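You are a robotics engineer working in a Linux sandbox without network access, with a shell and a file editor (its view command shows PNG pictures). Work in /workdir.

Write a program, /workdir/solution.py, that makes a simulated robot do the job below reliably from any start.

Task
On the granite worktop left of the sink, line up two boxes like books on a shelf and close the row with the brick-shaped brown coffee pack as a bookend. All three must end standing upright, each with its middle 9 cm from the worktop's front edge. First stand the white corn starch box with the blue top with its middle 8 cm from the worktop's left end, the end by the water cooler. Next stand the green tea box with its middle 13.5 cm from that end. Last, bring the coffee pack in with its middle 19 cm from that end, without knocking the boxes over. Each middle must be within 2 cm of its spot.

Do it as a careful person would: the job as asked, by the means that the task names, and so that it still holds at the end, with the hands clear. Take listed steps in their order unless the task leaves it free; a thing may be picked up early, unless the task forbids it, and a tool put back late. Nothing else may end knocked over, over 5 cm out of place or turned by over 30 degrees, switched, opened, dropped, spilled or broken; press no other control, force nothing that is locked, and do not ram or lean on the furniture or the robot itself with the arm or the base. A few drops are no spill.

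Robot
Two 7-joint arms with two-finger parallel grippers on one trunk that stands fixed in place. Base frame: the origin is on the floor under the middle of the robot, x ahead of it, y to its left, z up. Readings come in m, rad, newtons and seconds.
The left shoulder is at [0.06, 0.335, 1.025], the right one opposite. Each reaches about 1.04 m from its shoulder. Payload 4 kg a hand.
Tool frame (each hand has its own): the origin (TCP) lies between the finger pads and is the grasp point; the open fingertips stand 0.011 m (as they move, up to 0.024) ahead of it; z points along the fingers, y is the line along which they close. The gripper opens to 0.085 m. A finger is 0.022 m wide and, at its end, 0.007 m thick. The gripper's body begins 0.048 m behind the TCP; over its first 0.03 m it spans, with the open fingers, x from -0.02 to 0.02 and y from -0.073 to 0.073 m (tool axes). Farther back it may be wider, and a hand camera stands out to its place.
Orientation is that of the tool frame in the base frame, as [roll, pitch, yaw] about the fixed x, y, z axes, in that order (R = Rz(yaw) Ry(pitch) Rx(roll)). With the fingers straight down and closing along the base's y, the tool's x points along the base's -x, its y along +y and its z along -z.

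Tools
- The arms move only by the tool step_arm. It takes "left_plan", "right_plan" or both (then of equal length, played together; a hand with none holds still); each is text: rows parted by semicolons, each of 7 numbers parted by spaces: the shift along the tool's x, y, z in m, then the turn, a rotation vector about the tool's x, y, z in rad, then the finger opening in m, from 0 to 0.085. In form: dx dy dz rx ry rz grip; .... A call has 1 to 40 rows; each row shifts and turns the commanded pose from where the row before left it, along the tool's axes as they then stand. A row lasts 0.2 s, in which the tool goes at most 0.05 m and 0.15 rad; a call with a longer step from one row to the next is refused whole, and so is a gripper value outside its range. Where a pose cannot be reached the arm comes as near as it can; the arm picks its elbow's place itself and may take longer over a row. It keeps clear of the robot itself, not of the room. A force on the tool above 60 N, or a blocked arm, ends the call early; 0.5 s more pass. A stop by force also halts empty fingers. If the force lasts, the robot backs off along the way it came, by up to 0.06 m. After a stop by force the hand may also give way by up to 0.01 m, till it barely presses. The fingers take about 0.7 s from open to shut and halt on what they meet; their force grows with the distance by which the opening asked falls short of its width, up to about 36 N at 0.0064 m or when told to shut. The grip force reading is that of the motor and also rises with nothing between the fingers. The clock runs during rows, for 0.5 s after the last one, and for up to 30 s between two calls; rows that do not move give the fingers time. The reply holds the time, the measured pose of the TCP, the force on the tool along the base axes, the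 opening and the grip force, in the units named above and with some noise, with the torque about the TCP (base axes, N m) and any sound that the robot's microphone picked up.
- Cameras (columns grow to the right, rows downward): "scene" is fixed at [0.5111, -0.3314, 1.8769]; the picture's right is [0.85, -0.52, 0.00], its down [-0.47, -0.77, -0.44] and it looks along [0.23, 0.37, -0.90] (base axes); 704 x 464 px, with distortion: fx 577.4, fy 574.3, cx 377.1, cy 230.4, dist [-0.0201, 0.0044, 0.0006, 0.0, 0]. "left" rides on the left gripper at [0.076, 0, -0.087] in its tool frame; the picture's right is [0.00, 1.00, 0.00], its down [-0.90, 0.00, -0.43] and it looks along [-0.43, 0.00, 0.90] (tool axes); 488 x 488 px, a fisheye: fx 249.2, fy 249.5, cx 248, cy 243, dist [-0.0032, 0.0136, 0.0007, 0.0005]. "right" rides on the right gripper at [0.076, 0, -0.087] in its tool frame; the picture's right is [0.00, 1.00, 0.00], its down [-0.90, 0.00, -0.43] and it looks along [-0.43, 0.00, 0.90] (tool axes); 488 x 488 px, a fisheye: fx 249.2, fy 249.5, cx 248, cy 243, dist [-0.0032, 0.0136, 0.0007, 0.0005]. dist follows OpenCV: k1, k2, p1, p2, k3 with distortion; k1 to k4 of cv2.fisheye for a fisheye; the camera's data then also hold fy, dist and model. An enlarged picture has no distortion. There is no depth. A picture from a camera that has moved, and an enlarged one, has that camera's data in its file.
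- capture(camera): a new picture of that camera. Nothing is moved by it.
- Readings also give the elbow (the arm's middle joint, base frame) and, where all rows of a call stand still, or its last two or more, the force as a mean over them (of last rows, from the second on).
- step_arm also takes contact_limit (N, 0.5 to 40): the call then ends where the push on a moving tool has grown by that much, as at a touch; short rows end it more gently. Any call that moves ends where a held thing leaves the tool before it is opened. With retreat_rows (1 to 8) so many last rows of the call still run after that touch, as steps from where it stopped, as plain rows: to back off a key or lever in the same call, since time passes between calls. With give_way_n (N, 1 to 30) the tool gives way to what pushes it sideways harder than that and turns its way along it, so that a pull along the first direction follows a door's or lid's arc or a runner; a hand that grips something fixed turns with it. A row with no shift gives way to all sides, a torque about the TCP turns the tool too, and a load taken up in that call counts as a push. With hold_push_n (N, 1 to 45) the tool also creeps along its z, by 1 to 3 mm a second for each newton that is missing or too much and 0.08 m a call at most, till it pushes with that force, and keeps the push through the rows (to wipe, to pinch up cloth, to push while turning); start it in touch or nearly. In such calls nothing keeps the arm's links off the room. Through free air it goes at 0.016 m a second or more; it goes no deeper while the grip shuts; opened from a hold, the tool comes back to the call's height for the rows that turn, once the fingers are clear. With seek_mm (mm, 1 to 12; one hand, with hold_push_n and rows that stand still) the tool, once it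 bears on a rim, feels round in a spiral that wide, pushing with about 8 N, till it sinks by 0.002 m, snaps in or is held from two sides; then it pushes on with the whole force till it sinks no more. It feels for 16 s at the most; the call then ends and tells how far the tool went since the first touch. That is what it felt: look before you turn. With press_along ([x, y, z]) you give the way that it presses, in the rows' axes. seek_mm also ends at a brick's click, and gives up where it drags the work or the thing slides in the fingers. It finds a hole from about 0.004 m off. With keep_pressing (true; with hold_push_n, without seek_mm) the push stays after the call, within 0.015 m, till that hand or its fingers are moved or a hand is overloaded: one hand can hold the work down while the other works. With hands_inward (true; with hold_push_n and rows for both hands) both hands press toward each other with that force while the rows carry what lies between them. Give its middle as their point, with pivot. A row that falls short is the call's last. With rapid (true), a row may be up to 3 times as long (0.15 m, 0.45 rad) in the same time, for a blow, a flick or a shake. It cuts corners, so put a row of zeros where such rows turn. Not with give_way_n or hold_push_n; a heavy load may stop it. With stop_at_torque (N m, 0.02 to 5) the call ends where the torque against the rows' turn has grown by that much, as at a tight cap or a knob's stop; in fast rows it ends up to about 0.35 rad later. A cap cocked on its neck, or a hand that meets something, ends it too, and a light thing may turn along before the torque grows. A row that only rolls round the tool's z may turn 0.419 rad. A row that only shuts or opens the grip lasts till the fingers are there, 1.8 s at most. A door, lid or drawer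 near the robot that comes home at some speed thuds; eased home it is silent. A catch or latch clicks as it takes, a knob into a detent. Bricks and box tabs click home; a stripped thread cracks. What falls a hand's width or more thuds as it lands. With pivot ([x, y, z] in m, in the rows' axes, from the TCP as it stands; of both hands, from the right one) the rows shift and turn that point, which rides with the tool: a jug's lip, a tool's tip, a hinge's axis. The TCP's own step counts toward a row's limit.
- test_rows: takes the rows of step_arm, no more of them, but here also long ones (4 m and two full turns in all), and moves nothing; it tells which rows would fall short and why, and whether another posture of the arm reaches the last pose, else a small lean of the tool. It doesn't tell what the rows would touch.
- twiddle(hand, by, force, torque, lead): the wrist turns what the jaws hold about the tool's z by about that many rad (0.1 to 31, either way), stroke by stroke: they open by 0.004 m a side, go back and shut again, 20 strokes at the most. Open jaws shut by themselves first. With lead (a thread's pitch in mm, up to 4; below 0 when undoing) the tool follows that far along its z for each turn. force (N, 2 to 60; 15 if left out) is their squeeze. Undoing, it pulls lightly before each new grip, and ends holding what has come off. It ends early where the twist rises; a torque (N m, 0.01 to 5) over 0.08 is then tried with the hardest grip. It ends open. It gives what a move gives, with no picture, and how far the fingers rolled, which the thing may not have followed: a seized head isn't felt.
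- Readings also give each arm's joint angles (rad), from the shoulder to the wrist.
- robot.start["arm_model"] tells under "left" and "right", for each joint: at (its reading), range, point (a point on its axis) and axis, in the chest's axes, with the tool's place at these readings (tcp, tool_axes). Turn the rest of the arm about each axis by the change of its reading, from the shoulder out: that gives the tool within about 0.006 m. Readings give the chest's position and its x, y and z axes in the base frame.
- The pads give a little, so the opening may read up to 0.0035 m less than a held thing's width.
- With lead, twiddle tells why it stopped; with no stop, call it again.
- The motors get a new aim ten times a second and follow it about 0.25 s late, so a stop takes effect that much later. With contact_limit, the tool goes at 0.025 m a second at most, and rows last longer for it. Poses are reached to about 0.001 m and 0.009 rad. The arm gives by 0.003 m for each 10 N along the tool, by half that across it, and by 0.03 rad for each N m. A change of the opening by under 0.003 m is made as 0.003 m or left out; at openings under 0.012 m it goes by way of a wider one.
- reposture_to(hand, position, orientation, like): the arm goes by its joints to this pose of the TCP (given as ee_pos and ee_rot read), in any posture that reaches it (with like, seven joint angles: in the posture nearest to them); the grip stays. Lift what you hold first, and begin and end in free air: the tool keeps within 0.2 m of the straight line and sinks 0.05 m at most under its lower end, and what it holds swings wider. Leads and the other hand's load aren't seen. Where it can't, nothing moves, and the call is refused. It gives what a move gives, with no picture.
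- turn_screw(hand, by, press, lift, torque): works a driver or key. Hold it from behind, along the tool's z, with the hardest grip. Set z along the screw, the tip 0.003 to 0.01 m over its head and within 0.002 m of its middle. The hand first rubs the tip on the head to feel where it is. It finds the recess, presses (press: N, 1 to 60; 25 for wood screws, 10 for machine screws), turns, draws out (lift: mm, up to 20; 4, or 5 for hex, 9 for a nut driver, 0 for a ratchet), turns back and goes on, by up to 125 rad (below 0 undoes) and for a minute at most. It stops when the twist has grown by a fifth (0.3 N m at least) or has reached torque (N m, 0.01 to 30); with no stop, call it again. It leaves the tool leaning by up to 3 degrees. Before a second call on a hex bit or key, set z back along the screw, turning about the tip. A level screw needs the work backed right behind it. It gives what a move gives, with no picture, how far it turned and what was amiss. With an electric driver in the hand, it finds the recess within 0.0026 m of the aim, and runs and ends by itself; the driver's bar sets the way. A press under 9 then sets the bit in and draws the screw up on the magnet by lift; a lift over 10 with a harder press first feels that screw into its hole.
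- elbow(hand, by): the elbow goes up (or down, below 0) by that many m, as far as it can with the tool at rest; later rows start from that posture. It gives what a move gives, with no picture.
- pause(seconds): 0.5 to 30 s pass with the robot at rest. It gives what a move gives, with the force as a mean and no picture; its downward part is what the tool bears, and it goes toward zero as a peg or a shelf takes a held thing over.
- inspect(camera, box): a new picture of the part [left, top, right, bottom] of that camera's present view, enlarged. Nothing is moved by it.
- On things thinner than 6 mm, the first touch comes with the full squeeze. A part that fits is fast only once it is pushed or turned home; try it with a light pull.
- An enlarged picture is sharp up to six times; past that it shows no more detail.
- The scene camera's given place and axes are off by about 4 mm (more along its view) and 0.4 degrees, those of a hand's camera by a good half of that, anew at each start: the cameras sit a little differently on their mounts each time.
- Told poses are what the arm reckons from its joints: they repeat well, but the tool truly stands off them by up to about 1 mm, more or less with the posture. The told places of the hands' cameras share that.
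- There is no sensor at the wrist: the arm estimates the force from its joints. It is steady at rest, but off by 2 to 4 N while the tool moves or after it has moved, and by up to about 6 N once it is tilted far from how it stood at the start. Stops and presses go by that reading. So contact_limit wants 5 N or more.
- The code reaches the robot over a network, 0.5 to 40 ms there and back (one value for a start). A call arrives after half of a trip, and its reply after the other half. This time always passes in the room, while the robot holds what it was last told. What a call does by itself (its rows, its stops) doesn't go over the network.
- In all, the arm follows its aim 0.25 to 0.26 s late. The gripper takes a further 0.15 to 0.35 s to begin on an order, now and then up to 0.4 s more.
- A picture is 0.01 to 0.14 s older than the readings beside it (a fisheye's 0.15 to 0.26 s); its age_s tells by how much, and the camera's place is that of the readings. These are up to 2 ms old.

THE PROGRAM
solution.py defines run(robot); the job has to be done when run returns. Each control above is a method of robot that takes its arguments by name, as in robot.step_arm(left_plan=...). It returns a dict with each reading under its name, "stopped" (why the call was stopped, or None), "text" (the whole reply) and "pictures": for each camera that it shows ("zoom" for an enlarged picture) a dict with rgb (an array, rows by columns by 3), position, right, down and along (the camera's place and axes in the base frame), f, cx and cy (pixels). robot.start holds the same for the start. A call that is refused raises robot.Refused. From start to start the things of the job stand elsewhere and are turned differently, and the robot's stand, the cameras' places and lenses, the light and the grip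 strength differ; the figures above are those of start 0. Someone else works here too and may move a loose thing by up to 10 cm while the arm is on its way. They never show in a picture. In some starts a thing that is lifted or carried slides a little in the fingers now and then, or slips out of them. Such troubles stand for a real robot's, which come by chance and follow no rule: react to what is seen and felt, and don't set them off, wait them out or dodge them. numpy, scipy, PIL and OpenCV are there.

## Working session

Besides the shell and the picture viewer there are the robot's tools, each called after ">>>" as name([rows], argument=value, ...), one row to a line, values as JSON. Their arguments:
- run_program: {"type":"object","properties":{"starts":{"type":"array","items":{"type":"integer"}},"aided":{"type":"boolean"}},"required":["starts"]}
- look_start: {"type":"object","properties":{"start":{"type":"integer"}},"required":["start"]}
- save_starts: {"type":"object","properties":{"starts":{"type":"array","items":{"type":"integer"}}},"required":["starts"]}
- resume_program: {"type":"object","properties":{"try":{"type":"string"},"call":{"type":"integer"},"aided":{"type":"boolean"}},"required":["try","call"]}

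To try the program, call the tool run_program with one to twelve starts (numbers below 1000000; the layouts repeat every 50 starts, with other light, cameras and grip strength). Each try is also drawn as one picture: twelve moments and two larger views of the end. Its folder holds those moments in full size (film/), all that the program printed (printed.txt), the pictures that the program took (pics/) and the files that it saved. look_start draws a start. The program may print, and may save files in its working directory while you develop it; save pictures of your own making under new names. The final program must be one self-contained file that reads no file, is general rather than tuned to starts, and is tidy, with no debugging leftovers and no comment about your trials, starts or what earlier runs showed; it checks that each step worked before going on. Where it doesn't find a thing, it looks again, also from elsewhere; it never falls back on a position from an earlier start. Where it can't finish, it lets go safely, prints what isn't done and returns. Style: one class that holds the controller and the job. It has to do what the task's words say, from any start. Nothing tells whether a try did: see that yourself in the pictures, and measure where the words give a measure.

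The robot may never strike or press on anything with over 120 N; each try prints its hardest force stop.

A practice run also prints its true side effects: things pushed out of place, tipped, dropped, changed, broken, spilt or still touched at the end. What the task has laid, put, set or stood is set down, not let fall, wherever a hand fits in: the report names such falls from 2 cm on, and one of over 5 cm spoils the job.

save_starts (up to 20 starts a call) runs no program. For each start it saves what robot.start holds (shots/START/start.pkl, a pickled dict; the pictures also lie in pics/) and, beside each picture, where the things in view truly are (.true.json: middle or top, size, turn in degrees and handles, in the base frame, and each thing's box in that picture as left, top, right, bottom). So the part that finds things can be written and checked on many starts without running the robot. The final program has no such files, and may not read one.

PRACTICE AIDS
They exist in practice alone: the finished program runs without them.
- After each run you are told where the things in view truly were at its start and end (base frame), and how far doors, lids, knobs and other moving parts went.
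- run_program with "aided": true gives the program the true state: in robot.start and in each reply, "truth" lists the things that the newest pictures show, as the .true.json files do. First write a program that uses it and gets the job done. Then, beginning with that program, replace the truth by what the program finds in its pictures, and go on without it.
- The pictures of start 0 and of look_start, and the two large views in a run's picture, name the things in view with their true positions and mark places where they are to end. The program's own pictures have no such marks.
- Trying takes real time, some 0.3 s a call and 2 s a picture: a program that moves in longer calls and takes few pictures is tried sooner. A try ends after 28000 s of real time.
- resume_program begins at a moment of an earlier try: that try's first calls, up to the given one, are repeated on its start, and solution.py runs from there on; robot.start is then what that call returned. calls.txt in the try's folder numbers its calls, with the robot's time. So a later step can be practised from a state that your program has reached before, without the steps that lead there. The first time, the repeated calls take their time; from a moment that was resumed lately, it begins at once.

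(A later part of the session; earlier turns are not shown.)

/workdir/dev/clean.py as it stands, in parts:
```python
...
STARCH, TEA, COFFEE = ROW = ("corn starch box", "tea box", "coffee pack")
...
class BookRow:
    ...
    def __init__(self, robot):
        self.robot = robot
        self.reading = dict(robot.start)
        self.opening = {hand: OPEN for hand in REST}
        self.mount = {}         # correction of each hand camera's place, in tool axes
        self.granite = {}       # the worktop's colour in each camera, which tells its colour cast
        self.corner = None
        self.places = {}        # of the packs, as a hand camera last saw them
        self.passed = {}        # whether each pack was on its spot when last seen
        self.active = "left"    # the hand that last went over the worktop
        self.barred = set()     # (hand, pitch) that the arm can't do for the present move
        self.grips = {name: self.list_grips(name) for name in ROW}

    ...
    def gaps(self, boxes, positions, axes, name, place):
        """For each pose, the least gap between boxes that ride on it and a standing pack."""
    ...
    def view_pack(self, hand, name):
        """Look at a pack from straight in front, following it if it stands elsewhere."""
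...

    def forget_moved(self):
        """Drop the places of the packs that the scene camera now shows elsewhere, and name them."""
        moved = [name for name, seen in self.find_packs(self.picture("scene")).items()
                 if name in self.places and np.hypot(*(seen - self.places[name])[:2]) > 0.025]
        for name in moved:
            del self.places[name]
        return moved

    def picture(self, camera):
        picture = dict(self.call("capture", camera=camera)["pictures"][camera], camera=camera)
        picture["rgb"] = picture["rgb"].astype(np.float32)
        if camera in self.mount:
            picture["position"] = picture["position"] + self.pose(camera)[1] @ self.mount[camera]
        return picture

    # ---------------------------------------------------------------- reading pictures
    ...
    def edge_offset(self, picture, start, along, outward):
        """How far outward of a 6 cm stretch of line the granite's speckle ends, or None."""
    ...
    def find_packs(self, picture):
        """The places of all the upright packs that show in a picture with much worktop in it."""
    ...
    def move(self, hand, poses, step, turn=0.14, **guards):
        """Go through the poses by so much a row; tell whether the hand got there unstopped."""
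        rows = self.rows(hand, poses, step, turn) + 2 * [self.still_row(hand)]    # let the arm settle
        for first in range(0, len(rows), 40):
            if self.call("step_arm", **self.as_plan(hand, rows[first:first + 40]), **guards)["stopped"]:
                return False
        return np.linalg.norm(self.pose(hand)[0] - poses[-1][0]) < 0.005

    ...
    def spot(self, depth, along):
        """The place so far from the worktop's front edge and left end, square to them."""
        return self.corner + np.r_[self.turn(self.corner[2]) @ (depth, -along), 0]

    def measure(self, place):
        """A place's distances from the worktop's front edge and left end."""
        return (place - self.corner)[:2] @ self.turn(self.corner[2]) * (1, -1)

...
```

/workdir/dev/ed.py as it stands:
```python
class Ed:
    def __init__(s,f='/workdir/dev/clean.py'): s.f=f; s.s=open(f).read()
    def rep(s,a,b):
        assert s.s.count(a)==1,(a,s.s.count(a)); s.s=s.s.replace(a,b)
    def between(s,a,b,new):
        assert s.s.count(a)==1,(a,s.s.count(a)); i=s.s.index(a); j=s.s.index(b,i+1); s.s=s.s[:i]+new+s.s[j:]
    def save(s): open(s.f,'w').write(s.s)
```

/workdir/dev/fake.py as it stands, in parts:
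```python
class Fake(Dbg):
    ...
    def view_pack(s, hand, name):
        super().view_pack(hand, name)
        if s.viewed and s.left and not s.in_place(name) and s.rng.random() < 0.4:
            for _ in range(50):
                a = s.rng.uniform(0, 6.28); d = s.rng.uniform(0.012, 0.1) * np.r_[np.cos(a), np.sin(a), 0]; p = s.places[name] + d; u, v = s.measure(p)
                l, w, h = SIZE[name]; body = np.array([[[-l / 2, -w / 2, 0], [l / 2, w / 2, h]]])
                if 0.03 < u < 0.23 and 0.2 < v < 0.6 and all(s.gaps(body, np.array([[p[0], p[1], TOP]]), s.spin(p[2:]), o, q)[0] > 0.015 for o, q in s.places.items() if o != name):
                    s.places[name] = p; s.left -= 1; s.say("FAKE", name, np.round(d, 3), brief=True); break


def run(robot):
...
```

```bash
cd /workdir/dev && python - <<'E'
from ed import Ed
e=Ed()
e.between('    def forget_moved(self):','    def picture(','''    def forget_moved(self):
        """Drop the places of the packs that the scene camera now shows elsewhere, and name them.

        A half hidden pack can seem to stand elsewhere, so the same sighting counts only once.
        """
        moved = []
        for name, seen in self.find_packs(self.picture("scene")).items():
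            known = [self.places.get(name, seen), *self.sightings[name]]
            if np.linalg.norm((known - seen)[:, :2], axis=1).min() > 0.025:
                self.sightings[name].append(seen)
                del self.places[name]
                moved.append(name)
        return moved

''')
e.rep('''        self.active = "left" ''','''        self.sightings = {name: [] for name in ROW}     # where the scene camera showed one astray
        self.active = "left" ''')
e.save()
e=Ed('/workdir/dev/fake.py')
e.rep('''        super().view_pack(hand, name)
        if s.viewed and s.left''','''        r = super().view_pack(hand, name)
        if r and s.left''')
e.rep('''brief=True); break
''','''brief=True); break
        return r
''')
e.save()
E
cat clean.py tail.py > ../solution.py; sed -n 14,150p clean.py; grep -c OK fz_y.txt; grep -A14 FAIL fz_y.txt | cut -c1-150 | head -40
```

```text
STARCH, TEA, COFFEE = ROW = ("corn starch box", "tea box", "coffee pack")
DEPTH = 0.09                                        # of the row, from the front edge
ALONG = {STARCH: 0.08, TEA: 0.135, COFFEE: 0.19}    # of each pack, from the left end
SIZE = {STARCH: (0.090, 0.040, 0.140), TEA: (0.075, 0.050, 0.120), COFFEE: (0.085, 0.048, 0.135)}
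LABEL = {STARCH: (0.087, 0.038), TEA: (0.073, 0.048), COFFEE: (0.083, 0.044)}     # coloured part of the top
TINT = {STARCH: (-0.65, 0.44), TEA: (-0.31, -0.60), COFFEE: (0.19, -0.50)}  # top against granite
SQUEEZE = {STARCH: 0.0025, TEA: 0.0025, COFFEE: 0.0045}     # by which the jaws first close under the width

TOP = 0.90              # height of the worktop
TRAVEL = TOP + 0.22     # with the TCP this high, the whole hand passes over the packs
FINGER_GAP = 0.020      # room that a finger needs between two packs
OPEN = 0.085
TOUCH = 6.0             # push that ends a guarded move
FIRM = 7.0              # least grip force to lift with
SHOULDER = {"left": (0.06, 0.335, 1.025), "right": (0.06, -0.335, 1.025)}
WRIST_TO_TCP = 0.3095
REACH = 0.715           # from the shoulder to the wrist
REST = {"left": (0.58, 0.39, 1.13), "right": (0.58, -0.39, 1.13)}
REST_JOINTS = (0, 0.27, 0, 1.37, 0, 1.05, 0)
PAD_OUTLINE = (((-0.007, 0.0425, 0.011), (0.007, 0.0425, 0.011)),
               ((0.0104, 0.0440, 0.0104), (0.0104, 0.0480, 0.0104)),
               ((0.011, 0.049, 0.002), (0.011, 0.049, 0.008)),
               ((-0.011, 0.0425, 0.002), (-0.011, 0.0425, 0.008)))


class BookRow:
    """Finds the worktop and the packs, plans one move at a time, makes it and checks it."""

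    def __init__(self, robot):
        self.robot = robot
        self.reading = dict(robot.start)
        self.opening = {hand: OPEN for hand in REST}
        self.mount = {}         # correction of each hand camera's place, in tool axes
        self.granite = {}       # the worktop's colour in each camera, which tells its colour cast
        self.corner = None
        self.places = {}        # of the packs, as a hand camera last saw them
        self.passed = {}        # whether each pack was on its spot when last seen
        self.sightings = {name: [] for name in ROW}     # where the scene camera showed one astray
        self.active = "left"    # the hand that last went over the worktop
        self.barred = set()     # (hand, pitch) that the arm can't do for the present move
        self.grips = {name: self.list_grips(name) for name in ROW}

    # ---------------------------------------------------------------- the job

    def run(self):
        try:
            self.get_ready()
            self.find_worktop()
            self.line_up()
        except (RuntimeError, self.robot.Refused) as trouble:
            print(f"Stopped: {trouble}")
            self.withdraw()
        undone = self.waiting()
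        print(f"Not done: {', '.join(undone)}." if undone else "All three stand on their spots.")

    def line_up(self):
        for _ in range(30):
            self.locate_missing()
            waiting = self.waiting()
            if waiting:
                move = self.confirm(self.next_move(waiting[0]))
                if move:
                    self.shift(move)
                    self.view_pack(move.hand, move.name)
            elif self.row_holds():
                return
        raise RuntimeError("too many attempts")

    def waiting(self):
        """The packs that are not known to stand on their spots, in their order."""
        self.passed.update({name: self.in_place(name) for name in self.places})
        return [name for name in ROW if name not in self.places or not self.passed[name]]

    def in_place(self, name):
        """A box is judged more strictly at first, so that another view can't undo the verdict.

        The tea box may stand a finger's room short of its spot: the coffee pack closes that gap.
        """
        depth, along = self.measure(self.places[name]) - (DEPTH, ALONG[name])
        if name == TEA:
            along -= np.clip(along, 0, 0.010)
        if name == COFFEE and TEA in self.places and self.measure(self.places[TEA])[1] > ALONG[TEA] + 0.014:
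            return False
        skew = (self.places[name][2] - self.corner[2]) * SIZE[name][0] / 2
        slack = 0.012 if name == COFFEE or self.passed.get(name) else 0.008
        return np.linalg.norm([depth, along, skew]) < slack

    def goal(self, name, places):
        """Where to set a pack down. The tea box leaves room for a finger beside the starch box."""
        if name != TEA:
            return self.spot(DEPTH, ALONG[name])
        depth, along = self.measure(places[STARCH])
        along += (SIZE[STARCH][1] + SIZE[TEA][1]) / 2 + FINGER_GAP
        return self.spot(np.clip(depth, DEPTH - 0.003, DEPTH), min(along, ALONG[TEA] + 0.014))

    def row_holds(self):
        """Check the finished row from close by, then once more with the hands at rest."""
        seen = self.view(self.active, self.places[TEA])
        for name in ROW:
            if name not in seen:
                self.view_pack(self.active, name)
        for hand in REST:
            self.rest(hand)
        self.forget_moved()
        return not self.waiting()

    def withdraw(self):
        """Set down whatever is held, let go and clear the worktop."""
        for hand in REST:
            try:
                if self.holds(hand):
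                    self.lower(hand, TOP + 0.08)
                    self.set_jaws(hand, self.reading[f"{hand}_grip_width"] + 0.008)
                self.rest(hand)
            except (RuntimeError, self.robot.Refused) as trouble:
                print(f"The {hand} hand stays where it is: {trouble}")

    # ---------------------------------------------------------------- moving one pack

    def confirm(self, move):
        """Look at the pack with the hand that is to take it, and plan the same move from that view."""
        if not self.view_pack(move.hand, move.name):
            return None
        fresh = self.plan(move.name, move.route[-1], self.places, move.cost + 1)
        return fresh if fresh and fresh.hand == move.hand else None

    def shift(self, move):
        hand, name, grip = move.hand, move.name, move.grip
        if not self.in_reach(hand, move.poses):
            self.barred.add((hand, grip.pitch))
            self.rest(hand)
            return
        self.barred.clear()
        if self.close_in(move) and self.take(hand, name):
            self.carry(move)
        self.rise(hand)

100
```

>>> run_program(starts=[79,129,61,72,107,115,102,110,120,125,108,106])

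```text
start 79: the program ran to its end; ended at 363 s after 208 calls; force stops 0; side effects: none; picture: runs/013_start79/film.png
truly, at the start (base frame, m): corn starch box middle [0.734, -0.089, 0.97], turned 0.0 degrees; granite worktop left end top [0.78, -0.12, 0.9], turned -90.0 degrees; mate tea box middle [0.699, -0.152, 0.96], turned 0.0 degrees; coffee pack middle [0.744, -0.267, 0.967], turned 0.0 degrees
truly, at the end (base frame, m): corn starch box middle [0.712, 0.133, 0.97], turned -1.0 degrees; granite worktop left end top [0.78, -0.12, 0.9], turned -90.0 degrees; mate tea box middle [0.714, 0.071, 0.96], turned 1.0 degrees; coffee pack middle [0.713, 0.022, 0.967], turned 1.0 degrees; steel flask lid middle [0.915, -0.11, 1.065], turned -90.0 degrees
truly, parts that move: sandwich toaster switch turns from -10 (shut) to 10 (open) degrees: -10 at the start, -10 to -10 on the way, -10 at the end; sandwich toaster lid turns from 0 (shut) to 96 (open) degrees: -0 at the start, -0 to -0 on the way, -0 at the end; sink cabinet top drawer slides from 0 (shut) to 360 (open) mm: 0 at the start, 0 to 0 on the way, 0 at the end; sink cabinet second drawer slides from 0 (shut) to 360 (open) mm: 0 at the start, 0 to 0 on the way, 0 at the end
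All three stand on their spots.
teaR8 corR9 teaR8 teaR9 teaR9 teaR10 cofR19 cofR19 t=363

start 129: the program ran to its end; ended at 269 s after 160 calls; force stops 0; side effects: none; picture: runs/013_start129/film.png
truly, at the start (base frame, m): corn starch box middle [0.734, -0.089, 0.97], turned 0.0 degrees; granite worktop left end top [0.78, -0.12, 0.9], turned -90.0 degrees; mate tea box middle [0.699, -0.152, 0.96], turned 0.0 degrees; coffee pack middle [0.744, -0.267, 0.967], turned 0.0 degrees
truly, at the end (base frame, m): corn starch box middle [0.715, 0.134, 0.97], turned 1.0 degrees; granite worktop left end top [0.78, -0.12, 0.9], turned -90.0 degrees; mate tea box middle [0.714, 0.078, 0.96], turned 0.0 degrees; coffee pack middle [0.718, 0.025, 0.967], turned 0.0 degrees; steel flask lid middle [0.915, -0.11, 1.065], turned -90.0 degrees
truly, parts that move: sandwich toaster switch turns from -10 (shut) to 10 (open) degrees: -10 at the start, -10 to -10 on the way, -10 at the end; sandwich toaster lid turns from 0 (shut) to 96 (open) degrees: -0 at the start, -0 to -0 on the way, -0 at the end; sink cabinet second drawer slides from 0 (shut) to 360 (open) mm: 0 at the start, 0 to 0 on the way, 0 at the end
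All three stand on their spots.
teaR8 corR8 teaR7 teaR10 cofR14 cofR15 t=269

start 61: the program ran to its end; ended at 267 s after 153 calls; force stops 0; side effects: none; picture: runs/013_start61/film.png
truly, at the start (base frame, m): corn starch box middle [0.801, -0.002, 0.97], turned 0.0 degrees; granite worktop left end top [0.83, -0.07, 0.9], turned -90.0 degrees; mate tea box middle [0.774, -0.145, 0.96], turned 0.0 degrees; coffee pack middle [0.708, -0.284, 0.967], turned 0.0 degrees
truly, at the end (base frame, m): corn starch box middle [0.768, 0.185, 0.97], turned -1.0 degrees; granite worktop left end top [0.83, -0.07, 0.9], turned -90.0 degrees; mate tea box middle [0.761, 0.129, 0.96], turned 0.0 degrees; coffee pack middle [0.766, 0.075, 0.967], turned 1.0 degrees
truly, parts that move: sink cabinet top drawer slides from 0 (shut) to 360 (open) mm: 0 at the start, 0 to 0 on the way, 0 at the end; sandwich toaster switch turns from -10 (shut) to 10 (open) degrees: -10 at the start, -10 to -10 on the way, -10 at the end; sandwich toaster lid turns from 0 (shut) to 96 (open) degrees: -0 at the start, -0 to -0 on the way, -0 at the end; sink cabinet second drawer slides from 0 (shut) to 360 (open) mm: 0 at the start, 0 to 0 on the way, 0 at the end
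All three stand on their spots.
corL10 teaR10 teaL10 cofR12 cofL13 t=267

start 72: the program ran to its end; ended at 242 s after 145 calls; force stops 0; side effects: none; picture: runs/013_start72/film.png
truly, at the start (base frame, m): corn starch box middle [0.708, -0.043, 0.97], turned 0.0 degrees; granite worktop left end top [0.83, -0.12, 0.9], turned -90.0 degrees; mate tea box middle [0.714, -0.131, 0.96], turned 0.0 degrees; coffee pack middle [0.738, -0.242, 0.967], turned 0.0 degrees
truly, at the end (base frame, m): corn starch box middle [0.766, 0.135, 0.97], turned 0.0 degrees; granite worktop left end top [0.83, -0.12, 0.9], turned -90.0 degrees; mate tea box middle [0.766, 0.078, 0.96], turned 1.0 degrees; coffee pack middle [0.769, 0.024, 0.967], turned 1.0 degrees
truly, parts that move: sandwich toaster switch turns from -10 (shut) to 10 (open) degrees: -10 at the start, -10 to -10 on the way, -10 at the end; sink cabinet top drawer slides from 0 (shut) to 360 (open) mm: 0 at the start, 0 to 0 on the way, 0 at the end; sandwich toaster lid turns from 0 (shut) to 96 (open) degrees: -0 at the start, -0 to -0 on the way, -0 at the end; sink cabinet second drawer slides from 0 (shut) to 360 (open) mm: 0 at the start, 0 to 0 on the way, 0 at the end
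All three stand on their spots.
corL7 teaR9 teaL10 cofR16 cofR17 t=242

start 107: the program ran to its end; ended at 247 s after 143 calls; force stops 0; side effects: none; picture: runs/013_start107/film.png
truly, at the start (base frame, m): corn starch box middle [0.725, -0.11, 0.97], turned 0.0 degrees; granite worktop left end top [0.83, -0.12, 0.9], turned -90.0 degrees; mate tea box middle [0.727, -0.204, 0.96], turned 0.0 degrees; coffee pack middle [0.88, -0.249, 0.967], turned 0.0 degrees
truly, at the end (base frame, m): corn starch box middle [0.768, 0.134, 0.97], turned -1.0 degrees; granite worktop left end top [0.83, -0.12, 0.9], turned -90.0 degrees; mate tea box middle [0.765, 0.079, 0.96], turned 0.0 degrees; coffee pack middle [0.769, 0.024, 0.967], turned 0.0 degrees
truly, parts that move: sandwich toaster switch turns from -10 (shut) to 10 (open) degrees: -10 at the start, -10 to -10 on the way, -10 at the end; sandwich toaster lid turns from 0 (shut) to 96 (open) degrees: -0 at the start, -0 to -0 on the way, -0 at the end; sink cabinet second drawer slides from 0 (shut) to 360 (open) mm: 0 at the start, 0 to 0 on the way, 0 at the end
All three stand on their spots.
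corR10 teaR9 teaL8 cofR21 cofR21 t=247

start 115: the program ran to its end; ended at 262 s after 119 calls; force stops 0; side effects: none; picture: runs/013_start115/film.png
truly, at the start (base frame, m): corn starch box middle [0.808, -0.079, 0.97], turned 0.0 degrees; granite worktop left end top [0.83, -0.07, 0.9], turned -90.0 degrees; mate tea box middle [0.847, -0.138, 0.96], turned 0.0 degrees; coffee pack middle [0.859, -0.204, 0.967], turned 0.0 degrees
truly, at the end (base frame, m): corn starch box middle [0.767, 0.183, 0.97], turned 0.0 degrees; granite worktop left end top [0.83, -0.07, 0.9], turned -90.0 degrees; mate tea box middle [0.765, 0.128, 0.96], turned 0.0 degrees; coffee pack middle [0.768, 0.074, 0.967], turned 0.0 degrees
truly, parts that move: sandwich toaster switch turns from -10 (shut) to 10 (open) degrees: -10 at the start, -10 to -10 on the way, -10 at the end; sandwich toaster lid turns from 0 (shut) to 96 (open) degrees: -0 at the start, -0 to -0 on the way, -0 at the end; sink cabinet second drawer slides from 0 (shut) to 360 (open) mm: 0 at the start, 0 to 0 on the way, 0 at the end
All three stand on their spots.
corL8 teaL8 cofR19 cofL16 t=262

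start 102: the program ran to its end; ended at 287 s after 168 calls; force stops 0; side effects: none; picture: runs/013_start102/film.png
truly, at the start (base frame, m): corn starch box middle [0.737, -0.13, 0.97], turned 0.0 degrees; granite worktop left end top [0.83, -0.12, 0.9], turned -90.0 degrees; mate tea box middle [0.872, -0.198, 0.96], turned 0.0 degrees; coffee pack middle [0.837, -0.275, 0.967], turned 0.0 degrees
truly, at the end (base frame, m): corn starch box middle [0.767, 0.133, 0.97], turned 1.0 degrees; granite worktop left end top [0.83, -0.12, 0.9], turned -90.0 degrees; mate tea box middle [0.768, 0.079, 0.96], turned 0.0 degrees; coffee pack middle [0.765, 0.025, 0.967], turned 0.0 degrees
truly, parts that move: sandwich toaster switch turns from -10 (shut) to 10 (open) degrees: -10 at the start, -10 to -10 on the way, -10 at the end; sandwich toaster lid turns from 0 (shut) to 96 (open) degrees: -0 at the start, -0 to -0 on the way, -0 at the end
All three stand on their spots.
corR8 cofR11 teaR8 teaR8 cofR11 cofR11 t=287

start 110: the program ran to its end; ended at 266 s after 157 calls; force stops 0; side effects: none; picture: runs/013_start110/film.png
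truly, at the start (base frame, m): corn starch box middle [0.851, 0.019, 0.97], turned 0.0 degrees; granite worktop left end top [0.78, -0.07, 0.9], turned -90.0 degrees; mate tea box middle [0.764, -0.124, 0.96], turned 0.0 degrees; coffee pack middle [0.862, -0.255, 0.967], turned 0.0 degrees
truly, at the end (base frame, m): corn starch box middle [0.717, 0.182, 0.97], turned 0.0 degrees; granite worktop left end top [0.78, -0.07, 0.9], turned -90.0 degrees; mate tea box middle [0.718, 0.127, 0.96], turned 0.0 degrees; coffee pack middle [0.719, 0.073, 0.967], turned 0.0 degrees; white saucer middle [0.88, 0.15, 0.91], turned -90.0 degrees
truly, parts that move: sandwich toaster switch turns from -10 (shut) to 10 (open) degrees: -10 at the start, -10 to -10 on the way, -10 at the end; sandwich toaster lid turns from 0 (shut) to 96 (open) degrees: -0 at the start, -0 to -0 on the way, -0 at the end; sink cabinet second drawer slides from 0 (shut) to 360 (open) mm: 0 at the start, 0 to 0 on the way, 0 at the end
 135.0 #63 STOP scene stopped in row 4 (left hand): the force on the tool changed by as much as was as [1.8, 3.4, -2.4] 0.0744 0.0
All three stand on their spots.
corL8 teaR8 teaL teaL7 cofR23 cofR24 t=266

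start 120: the program ran to its end; ended at 284 s after 154 calls; force stops 0; side effects: none; picture: runs/013_start120/film.png
truly, at the start (base frame, m): corn starch box middle [0.862, -0.013, 0.97], turned 0.0 degrees; granite worktop left end top [0.88, -0.07, 0.9], turned -90.0 degrees; mate tea box middle [0.908, -0.12, 0.96], turned 0.0 degrees; coffee pack middle [0.965, -0.312, 0.967], turned 0.0 degrees
truly, at the end (base frame, m): corn starch box middle [0.814, 0.183, 0.97], turned 0.0 degrees; granite worktop left end top [0.88, -0.07, 0.9], turned -90.0 degrees; mate tea box middle [0.816, 0.128, 0.96], turned 0.0 degrees; coffee pack middle [0.82, 0.074, 0.967], turned 0.0 degrees
truly, parts that move: sandwich toaster switch turns from -10 (shut) to 10 (open) degrees: -10 at the start, -10 to -10 on the way, -10 at the end; sandwich toaster lid turns from 0 (shut) to 96 (open) degrees: -0 at the start, -0 to -0 on the way, -0 at the end; sink cabinet second drawer slides from 0 (shut) to 360 (open) mm: 0 at the start, 0 to 0 on the way, 0 at the end
All three stand on their spots.
corL10 teaR13 teaL13 cofR19 cofL19 t=284

start 125: the program ran to its end; ended at 277 s after 142 calls; force stops 0; side effects: none; picture: runs/013_start125/film.png
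truly, at the start (base frame, m): corn starch box middle [0.917, -0.016, 0.97], turned 0.0 degrees; granite worktop left end top [0.88, -0.07, 0.9], turned -90.0 degrees; mate tea box middle [0.855, -0.14, 0.96], turned 0.0 degrees; coffee pack middle [0.972, -0.157, 0.967], turned 0.0 degrees
truly, at the end (base frame, m): corn starch box middle [0.82, 0.184, 0.97], turned -1.0 degrees; granite worktop left end top [0.88, -0.07, 0.9], turned -90.0 degrees; mate tea box middle [0.817, 0.128, 0.96], turned 0.0 degrees; coffee pack middle [0.815, 0.073, 0.967], turned 0.0 degrees
truly, parts that move: sandwich toaster switch turns from -10 (shut) to 10 (open) degrees: -10 at the start, -10 to -10 on the way, -10 at the end; sandwich toaster lid turns from 0 (shut) to 96 (open) degrees: -0 at the start, -0 to -0 on the way, -0 at the end; sink cabinet top drawer slides from 0 (shut) to 360 (open) mm: 0 at the start, 0 to 0 on the way, 0 at the end; sink cabinet second drawer slides from 0 (shut) to 360 (open) mm: 0 at the start, 0 to 0 on the way, 0 at the end
All three stand on their spots.
corL8 teaR9 teaL8 cofR20 cofL20 t=277

start 108: the program ran to its end; ended at 260 s after 142 calls; force stops 0; side effects: none; picture: runs/013_start108/film.png
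truly, at the start (base frame, m): corn starch box middle [0.712, -0.087, 0.97], turned 0.0 degrees; granite worktop left end top [0.83, -0.07, 0.9], turned -90.0 degrees; mate tea box middle [0.795, -0.149, 0.96], turned 0.0 degrees; coffee pack middle [0.733, -0.317, 0.967], turned 0.0 degrees
truly, at the end (base frame, m): corn starch box middle [0.766, 0.183, 0.97], turned 0.0 degrees; granite worktop left end top [0.83, -0.07, 0.9], turned -90.0 degrees; mate tea box middle [0.768, 0.126, 0.96], turned -1.0 degrees; coffee pack middle [0.767, 0.073, 0.967], turned 0.0 degrees
truly, parts that move: sandwich toaster switch turns from -10 (shut) to 10 (open) degrees: -10 at the start, -10 to -10 on the way, -10 at the end; sink cabinet top drawer slides from 0 (shut) to 360 (open) mm: 0 at the start, 0 to 0 on the way, 0 at the end; sandwich toaster lid turns from 0 (shut) to 96 (open) degrees: -0 at the start, -0 to -0 on the way, -0 at the end; sink cabinet second drawer slides from 0 (shut) to 360 (open) mm: 0 at the start, 0 to 0 on the way, 0 at the end
All three stand on their spots.
corL9 teaR10 teaL8 cofR20 cofL20 t=260

start 106: the program ran to its end; ended at 323 s after 182 calls; force stops 0; side effects: none; picture: runs/013_start106/film.png
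truly, at the start (base frame, m): corn starch box middle [0.778, 0.066, 0.97], turned 0.0 degrees; granite worktop left end top [0.88, -0.02, 0.9], turned -90.0 degrees; mate tea box middle [0.778, -0.073, 0.96], turned 0.0 degrees; coffee pack middle [0.877, -0.134, 0.967], turned 0.0 degrees
truly, at the end (base frame, m): corn starch box middle [0.817, 0.235, 0.97], turned 1.0 degrees; granite worktop left end top [0.88, -0.02, 0.9], turned -90.0 degrees; mate tea box middle [0.818, 0.18, 0.96], turned 1.0 degrees; coffee pack middle [0.82, 0.125, 0.967], turned 1.0 degrees
truly, parts that move: sandwich toaster switch turns from -10 (shut) to 10 (open) degrees: -10 at the start, -10 to -10 on the way, -10 at the end; sandwich toaster lid turns from 0 (shut) to 96 (open) degrees: -0 at the start, -0 to -0 on the way, -0 at the end; sink cabinet top drawer slides from 0 (shut) to 360 (open) mm: 0 at the start, 0 to 0 on the way, 0 at the end; sink cabinet second drawer slides from 0 (shut) to 360 (open) mm: 0 at the start, 0 to 0 on the way, 0 at the end
 280.9 #125 STOP scene stopped in row 18 (left hand): the force on the tool changed by as much as was a [2.1, 2.2, 3.3] 0.0721 0.0
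All three stand on their spots.
corL9 teaL10 teaL8 teaL8 cofR16 cofL cofL17 t=323
```

```bash
cd /workdir && for s in 79 106; do grep -E "CORNER|VIEW|SHIFT|TRUTH|TAKE|STOP|NEAR.*False|REACH|FORGOT" runs/013_start$s/events.txt | sed 's/array//g; s/stopped in row \([0-9]*\).*\[/row \1 [/' | cut -c1-170; echo; done; sed -n '/teaL/,$p' /dev/null; grep -B3 -A1 "STOP scene" runs/013_start110/events.txt runs/013_start106/events.txt | cut -c20-220
```

```text
  19.7 #9 CORNER [0.6271 0.2133 0.0052] {'left': ([-2.4, -1.6,  5.4]), 'right': ([-2. , -2.4, -0.4])}
  24.5 #13 VIEW right [('corn s', ([ 0.735, -0.089,  0.004])), ('tea bo', ([ 0.7  , -0.152,  0.018])), ('coffee', ([ 0.744, -0.267,  0.005]))]
  33.6 #15 VIEW right [('corn s', ([ 0.735, -0.089,  0.005])), ('tea bo', ([ 0.7  , -0.152,  0.002])), ('coffee', ([ 0.744, -0.266,  0.001]))]
  33.6 #15 SHIFT tea bo right p50 in0 dr28 lane0.090 lift0.012 ->0.400 +24/+16 cost 1.21
  51.9 #25 TAKE tea box True 0.0491 7.8 asked 0.0475
  66.6 #32 VIEW right [('corn s', ([ 0.735, -0.088,  0.009])), ('tea bo', ([ 0.719, -0.185,  0.018])), ('coffee', ([ 0.744, -0.266,  0.001]))]
  68.9 #34 VIEW right [('corn s', ([ 0.736, -0.089,  0.003])), ('tea bo', ([ 0.719, -0.186,  0.02 ])), ('coffee', ([ 0.745, -0.265,  0.004]))]
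  68.9 #34 SHIFT corn s right p60 in18 dr20 lane0.090 lift0.012 ->0.080 +16/+16 cost 0.75
  85.3 #44 TAKE corn starch box True 0.0397 9.0 asked 0.0375
  95.7 #47 STOP lower row 9 [-1.4, -3.3, -4.7] 0.0397 9.2
  97.8 #48 STOP lower row 8 [-2.4, -3.5, -4.9] 0.0397 9.0
 103.4 #52 VIEW right [('corn s', ([ 0.714,  0.133, -0.009]))]
 111.4 #54 VIEW right [('tea bo', ([ 0.72 , -0.185,  0.021])), ('coffee', ([ 0.745, -0.266,  0.001]))]
 111.4 #54 SHIFT tea bo right p60 in18 dr20 lane0.090 lift0.012 ->0.220 +16/+16 cost 0.42
 128.4 #64 TAKE tea box True 0.0497 8.3 asked 0.0475
 145.7 #71 VIEW right [('corn s', ([ 0.713,  0.133, -0.003])), ('tea bo', ([ 0.719, -0.006,  0.011]))]
 147.6 #73 VIEW right [('corn s', ([ 0.713,  0.133, -0.004])), ('tea bo', ([ 0.719, -0.006,  0.008]))]
 147.6 #73 SHIFT tea bo right p90 in-3 dr28 lane0.090 lift0.012 ->0.146 +24/+5 cost 1.99
 166.8 #83 TAKE tea box True 0.0491 9.4 asked 0.0475
 173.9 #86 STOP lower row 7 [-1.9, -3.0, -4.2] 0.0491 7.6
 175.5 #87 STOP lower row 5 [-2.4, -2.8, -4.1] 0.0491 7.9
 182.5 #91 VIEW right [('corn s', ([ 0.714,  0.133, -0.007])), ('tea bo', ([0.705, 0.069, 0.011]))]
 198.7 #93 VIEW right [('corn s', ([ 0.713,  0.133, -0.01 ])), ('tea bo', ([0.704, 0.069, 0.011]))]
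 198.7 #93 SHIFT tea bo right p90 in-3 dr28 lane0.090 lift0.012 ->0.145 +5/+5 cost 3.24
 217.6 #103 TAKE tea box True 0.0491 9.3 asked 0.0475
 223.4 #106 STOP lower row 7 [-2.6, -1.3, -4.8] 0.0491 7.0
 225.1 #107 STOP lower row 6 [-3.7, -1.4, -4.6] 0.0491 7.2
 232.1 #111 VIEW right [('corn s', ([ 0.714,  0.134, -0.007])), ('tea bo', ([0.708, 0.069, 0.02 ]))]
 247.4 #113 VIEW right [('corn s', ([ 0.714,  0.133, -0.01 ])), ('tea bo', ([0.708, 0.069, 0.018]))]
 247.4 #113 SHIFT tea bo right p90 in-6 dr28 lane0.090 lift0.012 ->0.145 +8/+5 cost 3.13
 266.1 #123 TAKE tea box True 0.0497 9.7 asked 0.0475
 280.6 #130 VIEW right [('corn s', ([ 0.713,  0.134, -0.006])), ('tea bo', ([ 0.715,  0.069, -0.006]))]
 286.9 #132 VIEW right [('coffee', ([ 0.744, -0.267,  0.004]))]
 286.9 #132 SHIFT coffee right p50 in18 dr20 lane0.090 lift0.012 ->0.240 +24/+16 cost 0.55
 303.8 #142 TAKE coffee pack True 0.0475 19.0 asked 0.0435
 322.5 #149 VIEW right [('corn s', ([0.713, 0.133, 0.008])), ('tea bo', ([ 0.715,  0.068, -0.01 ])), ('coffee', ([ 0.718, -0.027, -0.004]))]
 324.2 #151 VIEW right [('corn s', ([0.713, 0.133, 0.006])), ('tea bo', ([ 0.714,  0.069, -0.011])), ('coffee', ([ 0.718, -0.027, -0.004]))]
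 324.2 #151 SHIFT coffee right p90 in12 dr1 lane0.090 lift0.005 ->0.190 +24/+16 cost 2.16
 339.3 #160 TAKE coffee pack True 0.0475 19.2 asked 0.0435
 346.8 #163 STOP lower row 6 [-2.0, -3.6, -4.6] 0.0475 18.1
 348.5 #164 STOP lower row 6 [-1.8, -3.4, -4.8] 0.0475 17.8
 354.6 #168 VIEW right [('corn s', ([ 0.714,  0.133, -0.008])), ('tea bo', ([ 0.715,  0.073, -0.005])), ('coffee', ([0.713, 0.023, 0.016]))]
 356.4 #170 VIEW right [('corn s', ([ 0.713,  0.133, -0.005])), ('tea bo', ([ 0.715,  0.071, -0.005])), ('coffee', ([0.713, 0.023, 0.013]))]

  19.4 #9 CORNER [0.7266 0.314  0.0135] {'left': ([-2. ,  1.8,  2.6]), 'right': ([0.8, 3.2, 2. ])}
  25.3 #13 VIEW right [('corn s', ([0.78 , 0.066, 0.   ])), ('tea bo', ([ 0.779, -0.073,  0.002])), ('coffee', ([ 0.877, -0.135, -0.004]))]
  31.9 #16 VIEW left [('corn s', ([0.779, 0.066, 0.   ])), ('tea bo', ([ 0.779, -0.071,  0.001]))]
  31.9 #16 SHIFT corn s left p70 in21 dr20 lane0.090 lift0.012 ->0.080 +24/+16 cost 0.27
  48.6 #26 TAKE corn starch box True 0.0394 8.7 asked 0.0375
  66.8 #33 VIEW left [('corn s', ([0.818, 0.236, 0.018]))]
  66.8 #33 OUT OF REACH left 1 hort: row 1 (row 1: joint 7 at its end (1 is at the shoulder); short by 0.042 
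  89.3 #37 VIEW left [('tea bo', ([ 0.78 , -0.073,  0.003])), ('coffee', ([ 0.876, -0.133,  0.   ]))]
  89.3 #37 SHIFT tea bo left p70 in18 dr28 lane0.090 lift0.012 ->0.220 +24/+16 cost 0.57
 107.2 #47 TAKE tea box True 0.05 10.5 asked 0.0475
 125.2 #54 VIEW left [('corn s', ([0.818, 0.236, 0.026])), ('tea bo', ([0.816, 0.097, 0.018]))]
 127.1 #56 VIEW left [('corn s', ([0.818, 0.235, 0.023])), ('tea bo', ([0.816, 0.096, 0.015]))]
 127.1 #56 SHIFT tea bo left p90 in3 dr28 lane0.090 lift0.012 ->0.144 +24/+5 cost 1.66
 146.6 #66 TAKE tea box True 0.0496 7.9 asked 0.0475
 154.2 #69 STOP lower row 9 [2.3, -0.8, 2.7] 0.0496 7.3
 156.1 #70 STOP lower row 7 [1.2, -1.1, 3.2] 0.0496 7.7
 164.5 #74 VIEW left [('corn s', ([0.818, 0.235, 0.021])), ('tea bo', ([0.81 , 0.17 , 0.013]))]
 179.1 #76 VIEW left [('corn s', ([0.818, 0.235, 0.023])), ('tea bo', ([0.81 , 0.171, 0.005]))]
 179.1 #76 SHIFT tea bo left p90 in3 dr28 lane0.090 lift0.012 ->0.145 +5/+5 cost 3.09
 198.6 #86 TAKE tea box True 0.0496 7.9 asked 0.0475
 213.9 #93 VIEW left [('corn s', ([0.818, 0.235, 0.022])), ('tea bo', ([0.819, 0.169, 0.013]))]
 225.1 #97 VIEW right [('coffee', ([ 0.877, -0.134, -0.   ]))]
 225.1 #97 SHIFT coffee right p80 in21 dr28 lane0.090 lift0.012 ->0.260 +24/+16 cost 0.42
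 242.6 #107 TAKE coffee pack True 0.0476 16.4 asked 0.0435
 252.2 #110 STOP lower row 6 [-1.7, 1.4, 2.3] 0.0476 16.3
 254.2 #111 STOP lower row 8 [-1.3, 0.9, 1.6] 0.0476 16.9
 260.6 #115 VIEW right [('corn s', ([0.818, 0.236, 0.023])), ('tea bo', ([0.819, 0.17 , 0.008])), ('coffee', ([0.823, 0.055, 0.007]))]
 270.4 #119 VIEW left [('corn s', ([0.818, 0.236, 0.023])), ('tea bo', ([ 0.819,  0.17 , -0.002])), ('coffee', ([0.823, 0.055, 0.01 ]))]
 270.4 #119 SHIFT coffee left p90 in15 dr1 lane0.090 lift0.005 ->0.190 +24/+16 cost 2.18
 280.9 #125 STOP scene row 18 [2.1, 2.2, 3.3] 0.0721 0.0
 285.7 #128 VIEW left [('corn s', ([0.818, 0.235, 0.024])), ('tea bo', ([ 0.819,  0.169, -0.006])), ('coffee', ([0.823, 0.055, 0.002]))]
 287.4 #130 VIEW left [('corn s', ([0.818, 0.235, 0.022])), ('tea bo', ([ 0.819,  0.169, -0.002])), ('coffee', ([0.823, 0.055, 0.009]))]
 287.4 #130 SHIFT coffee left p90 in15 dr1 lane0.090 lift0.005 ->0.190 +24/+16 cost 2.18
 302.4 #139 TAKE coffee pack True 0.0476 16.6 asked 0.0435
 318.4 #146 VIEW left [('corn s', ([0.818, 0.235, 0.024])), ('tea bo', ([0.819, 0.18 , 0.009])), ('coffee', ([0.819, 0.125, 0.009]))]
 320.3 #148 VIEW left [('corn s', ([0.818, 0.235, 0.022])), ('tea bo', ([0.819, 0.181, 0.016])), ('coffee', ([0.82 , 0.126, 0.015]))]

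vents.txt- 129.9 #60 SHIFT tea bo left p90 in0 dr28 lane0.090 lift0.012 ->0.145 +24/+5 cost 1.78
vents.txt- 133.1 #61 step l [0.6804 0.043  1.1207] j [0.737, 0.593, -0.01, 1.906, 2.285, 1.115, -2.662] el [0.24 0.18 1.37] F [1.3, 0.7, -2.5] w 0.0744 0.1
vents.txt- 135.0 #63 step l [0.6803 0.043  1.1105] j [0.733, 0.614, -0.016, 1.913, 2.293, 1.136, -2.683] el [0.24 0.17 1.37] F [1.8, 3.4, -2.4] w 0.0744 0.0
vents.txt: 135.0 #63 STOP scene stopped in row 4 (left hand): the force on the tool changed by as much as was as [1.8, 3.4, -2.4] 0.0744 0.0
vents.txt- 137.3 #64 step l [0.6331 0.0433 1.1303] j [0.567, 0.342, -0.222, 1.613, 1.152, 0.738, -1.475] el [0.18 0.26 1.42] F [1.3, 2.7, -1.2] w 0.0853 0.0

vents.txt- 276.1 #122 step l [0.7956 0.0553 1.0949] j [1.269, 1.454, 1.691, 1.648, 0.393, -0.403, -1.861] el [ 0.2  -0.07  1.07] F [0.6, -1.0, 0.7] w 0.0721 0.2
vents.txt- 276.1 #123 NEAR coffee pack True
vents.txt- 280.9 #125 step l [0.7954 0.055  1.0612] j [1.269, 1.532, 1.684, 1.662, 0.311, -0.407, -1.859] el [ 0.2  -0.07  1.03] F [2.1, 2.2, 3.3] w 0.0721 0.0
vents.txt: 280.9 #125 STOP scene stopped in row 18 (left hand): the force on the tool changed by as much as was a [2.1, 2.2, 3.3] 0.0721 0.0
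vents.txt- 283.4 #126 step l [0.7959 0.0551 1.12  ] j [1.271, 1.372, 1.665, 1.632, 0.414, -0.382, -1.796] el [ 0.19 -0.06  1.1 ] F [1.2, 3.0, 1.8] w 0.0721 0.0
```

```bash
cd /workdir/dev && python - <<'E'
from ed import Ed
e=Ed()
e.between('STARCH, TEA, COFFEE = ROW','PAD_OUTLINE = ','''STARCH, TEA, COFFEE = ROW = ("corn starch box", "tea box", "coffee pack")
DEPTH = 0.09                                        # of the row, from the front edge
ALONG = {STARCH: 0.08, TEA: 0.135, COFFEE: 0.19}    # of each pack, from the left end
SIZE = {STARCH: (0.090, 0.040, 0.140), TEA: (0.075, 0.050, 0.120), COFFEE: (0.085, 0.048, 0.135)}

# The coloured label on each pack's top: its size, and its log red/green and blue/green against granite.
LABEL = {STARCH: (0.087, 0.038), TEA: (0.073, 0.048), COFFEE: (0.083, 0.044)}
TINT = {STARCH: (-0.65, 0.44), TEA: (-0.31, -0.60), COFFEE: (0.19, -0.50)}

TOP = 0.90              # height of the worktop
TRAVEL = TOP + 0.22     # with the TCP this high, the whole hand passes over the packs
FINGER_GAP = 0.020      # room that a finger needs between two packs
BUMP = 8.0              # push that stops an empty hand on its way down
TOUCH = 6.0             # push that tells that a held pack stands
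FIRM = 7.0              # least grip force to lift with
SQUEEZE = {STARCH: 0.0025, TEA: 0.0025, COFFEE: 0.0045}     # the jaws first close so far under the width

OPEN = 0.085
SHOULDER = {"left": (0.06, 0.335, 1.025), "right": (0.06, -0.335, 1.025)}
WRIST_TO_TCP = 0.3095
REACH = 0.715           # from the shoulder to the wrist
REST = {"left": (0.58, 0.39, 1.13), "right": (0.58, -0.39, 1.13)}
REST_JOINTS = (0, 0.27, 0, 1.37, 0, 1.05, 0)

# Edges of an open finger pad that its hand's camera sees, in tool axes.
''')
e.rep('''            if self.forget_moved() or not self.move(hand, [(target, axes)], step, contact_limit=TOUCH):''','''            if self.forget_moved() or not self.move(hand, [(target, axes)], step, contact_limit=BUMP):''')
e.rep('''        low = 0.005 if closing else 0.012
''','''        low = 0.005 if closing else 0.008 if np.hypot(*(goal - start)[:2]) < 0.1 else 0.012
''')
e.rep('''        """Routes just above the worktop along its front, and one high over the other packs.

''','''        """Routes just above the worktop along its front, and one high over the other packs.

        Carried low, a pack that slides in the fingers or out of them stays upright.
''')
e.rep('''            route = [start, self.spot(lane, self.measure(start)[1]), self.spot(lane, self.measure(goal)[1]), goal]
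''','''            route = [start, *(self.spot(lane, self.measure(end)[1]) for end in (start, goal)), goal]
''')
e.rep('''        speckle = np.min([cv2.medianBlur(np.clip(500 * bend, 0, 255).astype(np.uint8), 7) for bend in bends], 0)
''','''        bends = np.clip(500 * np.array(bends), 0, 255).astype(np.uint8)
        speckle = np.min([cv2.medianBlur(bend, 7) for bend in bends], 0)
''')
e.save()
E
awk '{ if (length($0)>110) print FNR": "length($0)": "$0 }' clean.py
```

```text
293: 111:             return min(self.gaps(boxes, positions[part], axes[part], *other).min() for other in others.items())
542: 114:             end = [self.edge_offset(picture, corner + depth * back, back, left) for depth in (0.012, 0.035, 0.06)]
595: 112:         design = np.c_[normal, point[:, 0] * normal[:, 1] - point[:, 1] * normal[:, 0], (point * normal).sum(1)]
```

```bash
cd /workdir/dev && python - <<'E'
from ed import Ed
e=Ed()
e.rep('''            return min(self.gaps(boxes, positions[part], axes[part], *other).min() for other in others.items())
''','''            return min(self.gaps(boxes, positions[part], axes[part], other, place).min()
                       for other, place in others.items())
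''')
e.rep('''            end = [self.edge_offset(picture, corner + depth * back, back, left) for depth in (0.012, 0.035, 0.06)]
''','''            end = [self.edge_offset(picture, corner + depth * back, back, left)
                   for depth in (0.012, 0.035, 0.06)]
''')
e.rep('''        design = np.c_[normal, point[:, 0] * normal[:, 1] - point[:, 1] * normal[:, 0], (point * normal).sum(1)]
''','''        lever = point[:, 0] * normal[:, 1] - point[:, 1] * normal[:, 0]
        design = np.c_[normal, lever, (point * normal).sum(1)]      # shift, turn and scale
''')
e.save()
E
cat clean.py tail.py fake.py > ../solution.py; python -c "import clean"; grep -c OK fz_y.txt; grep -c FAIL fz_y.txt
```

```text
100
0
```

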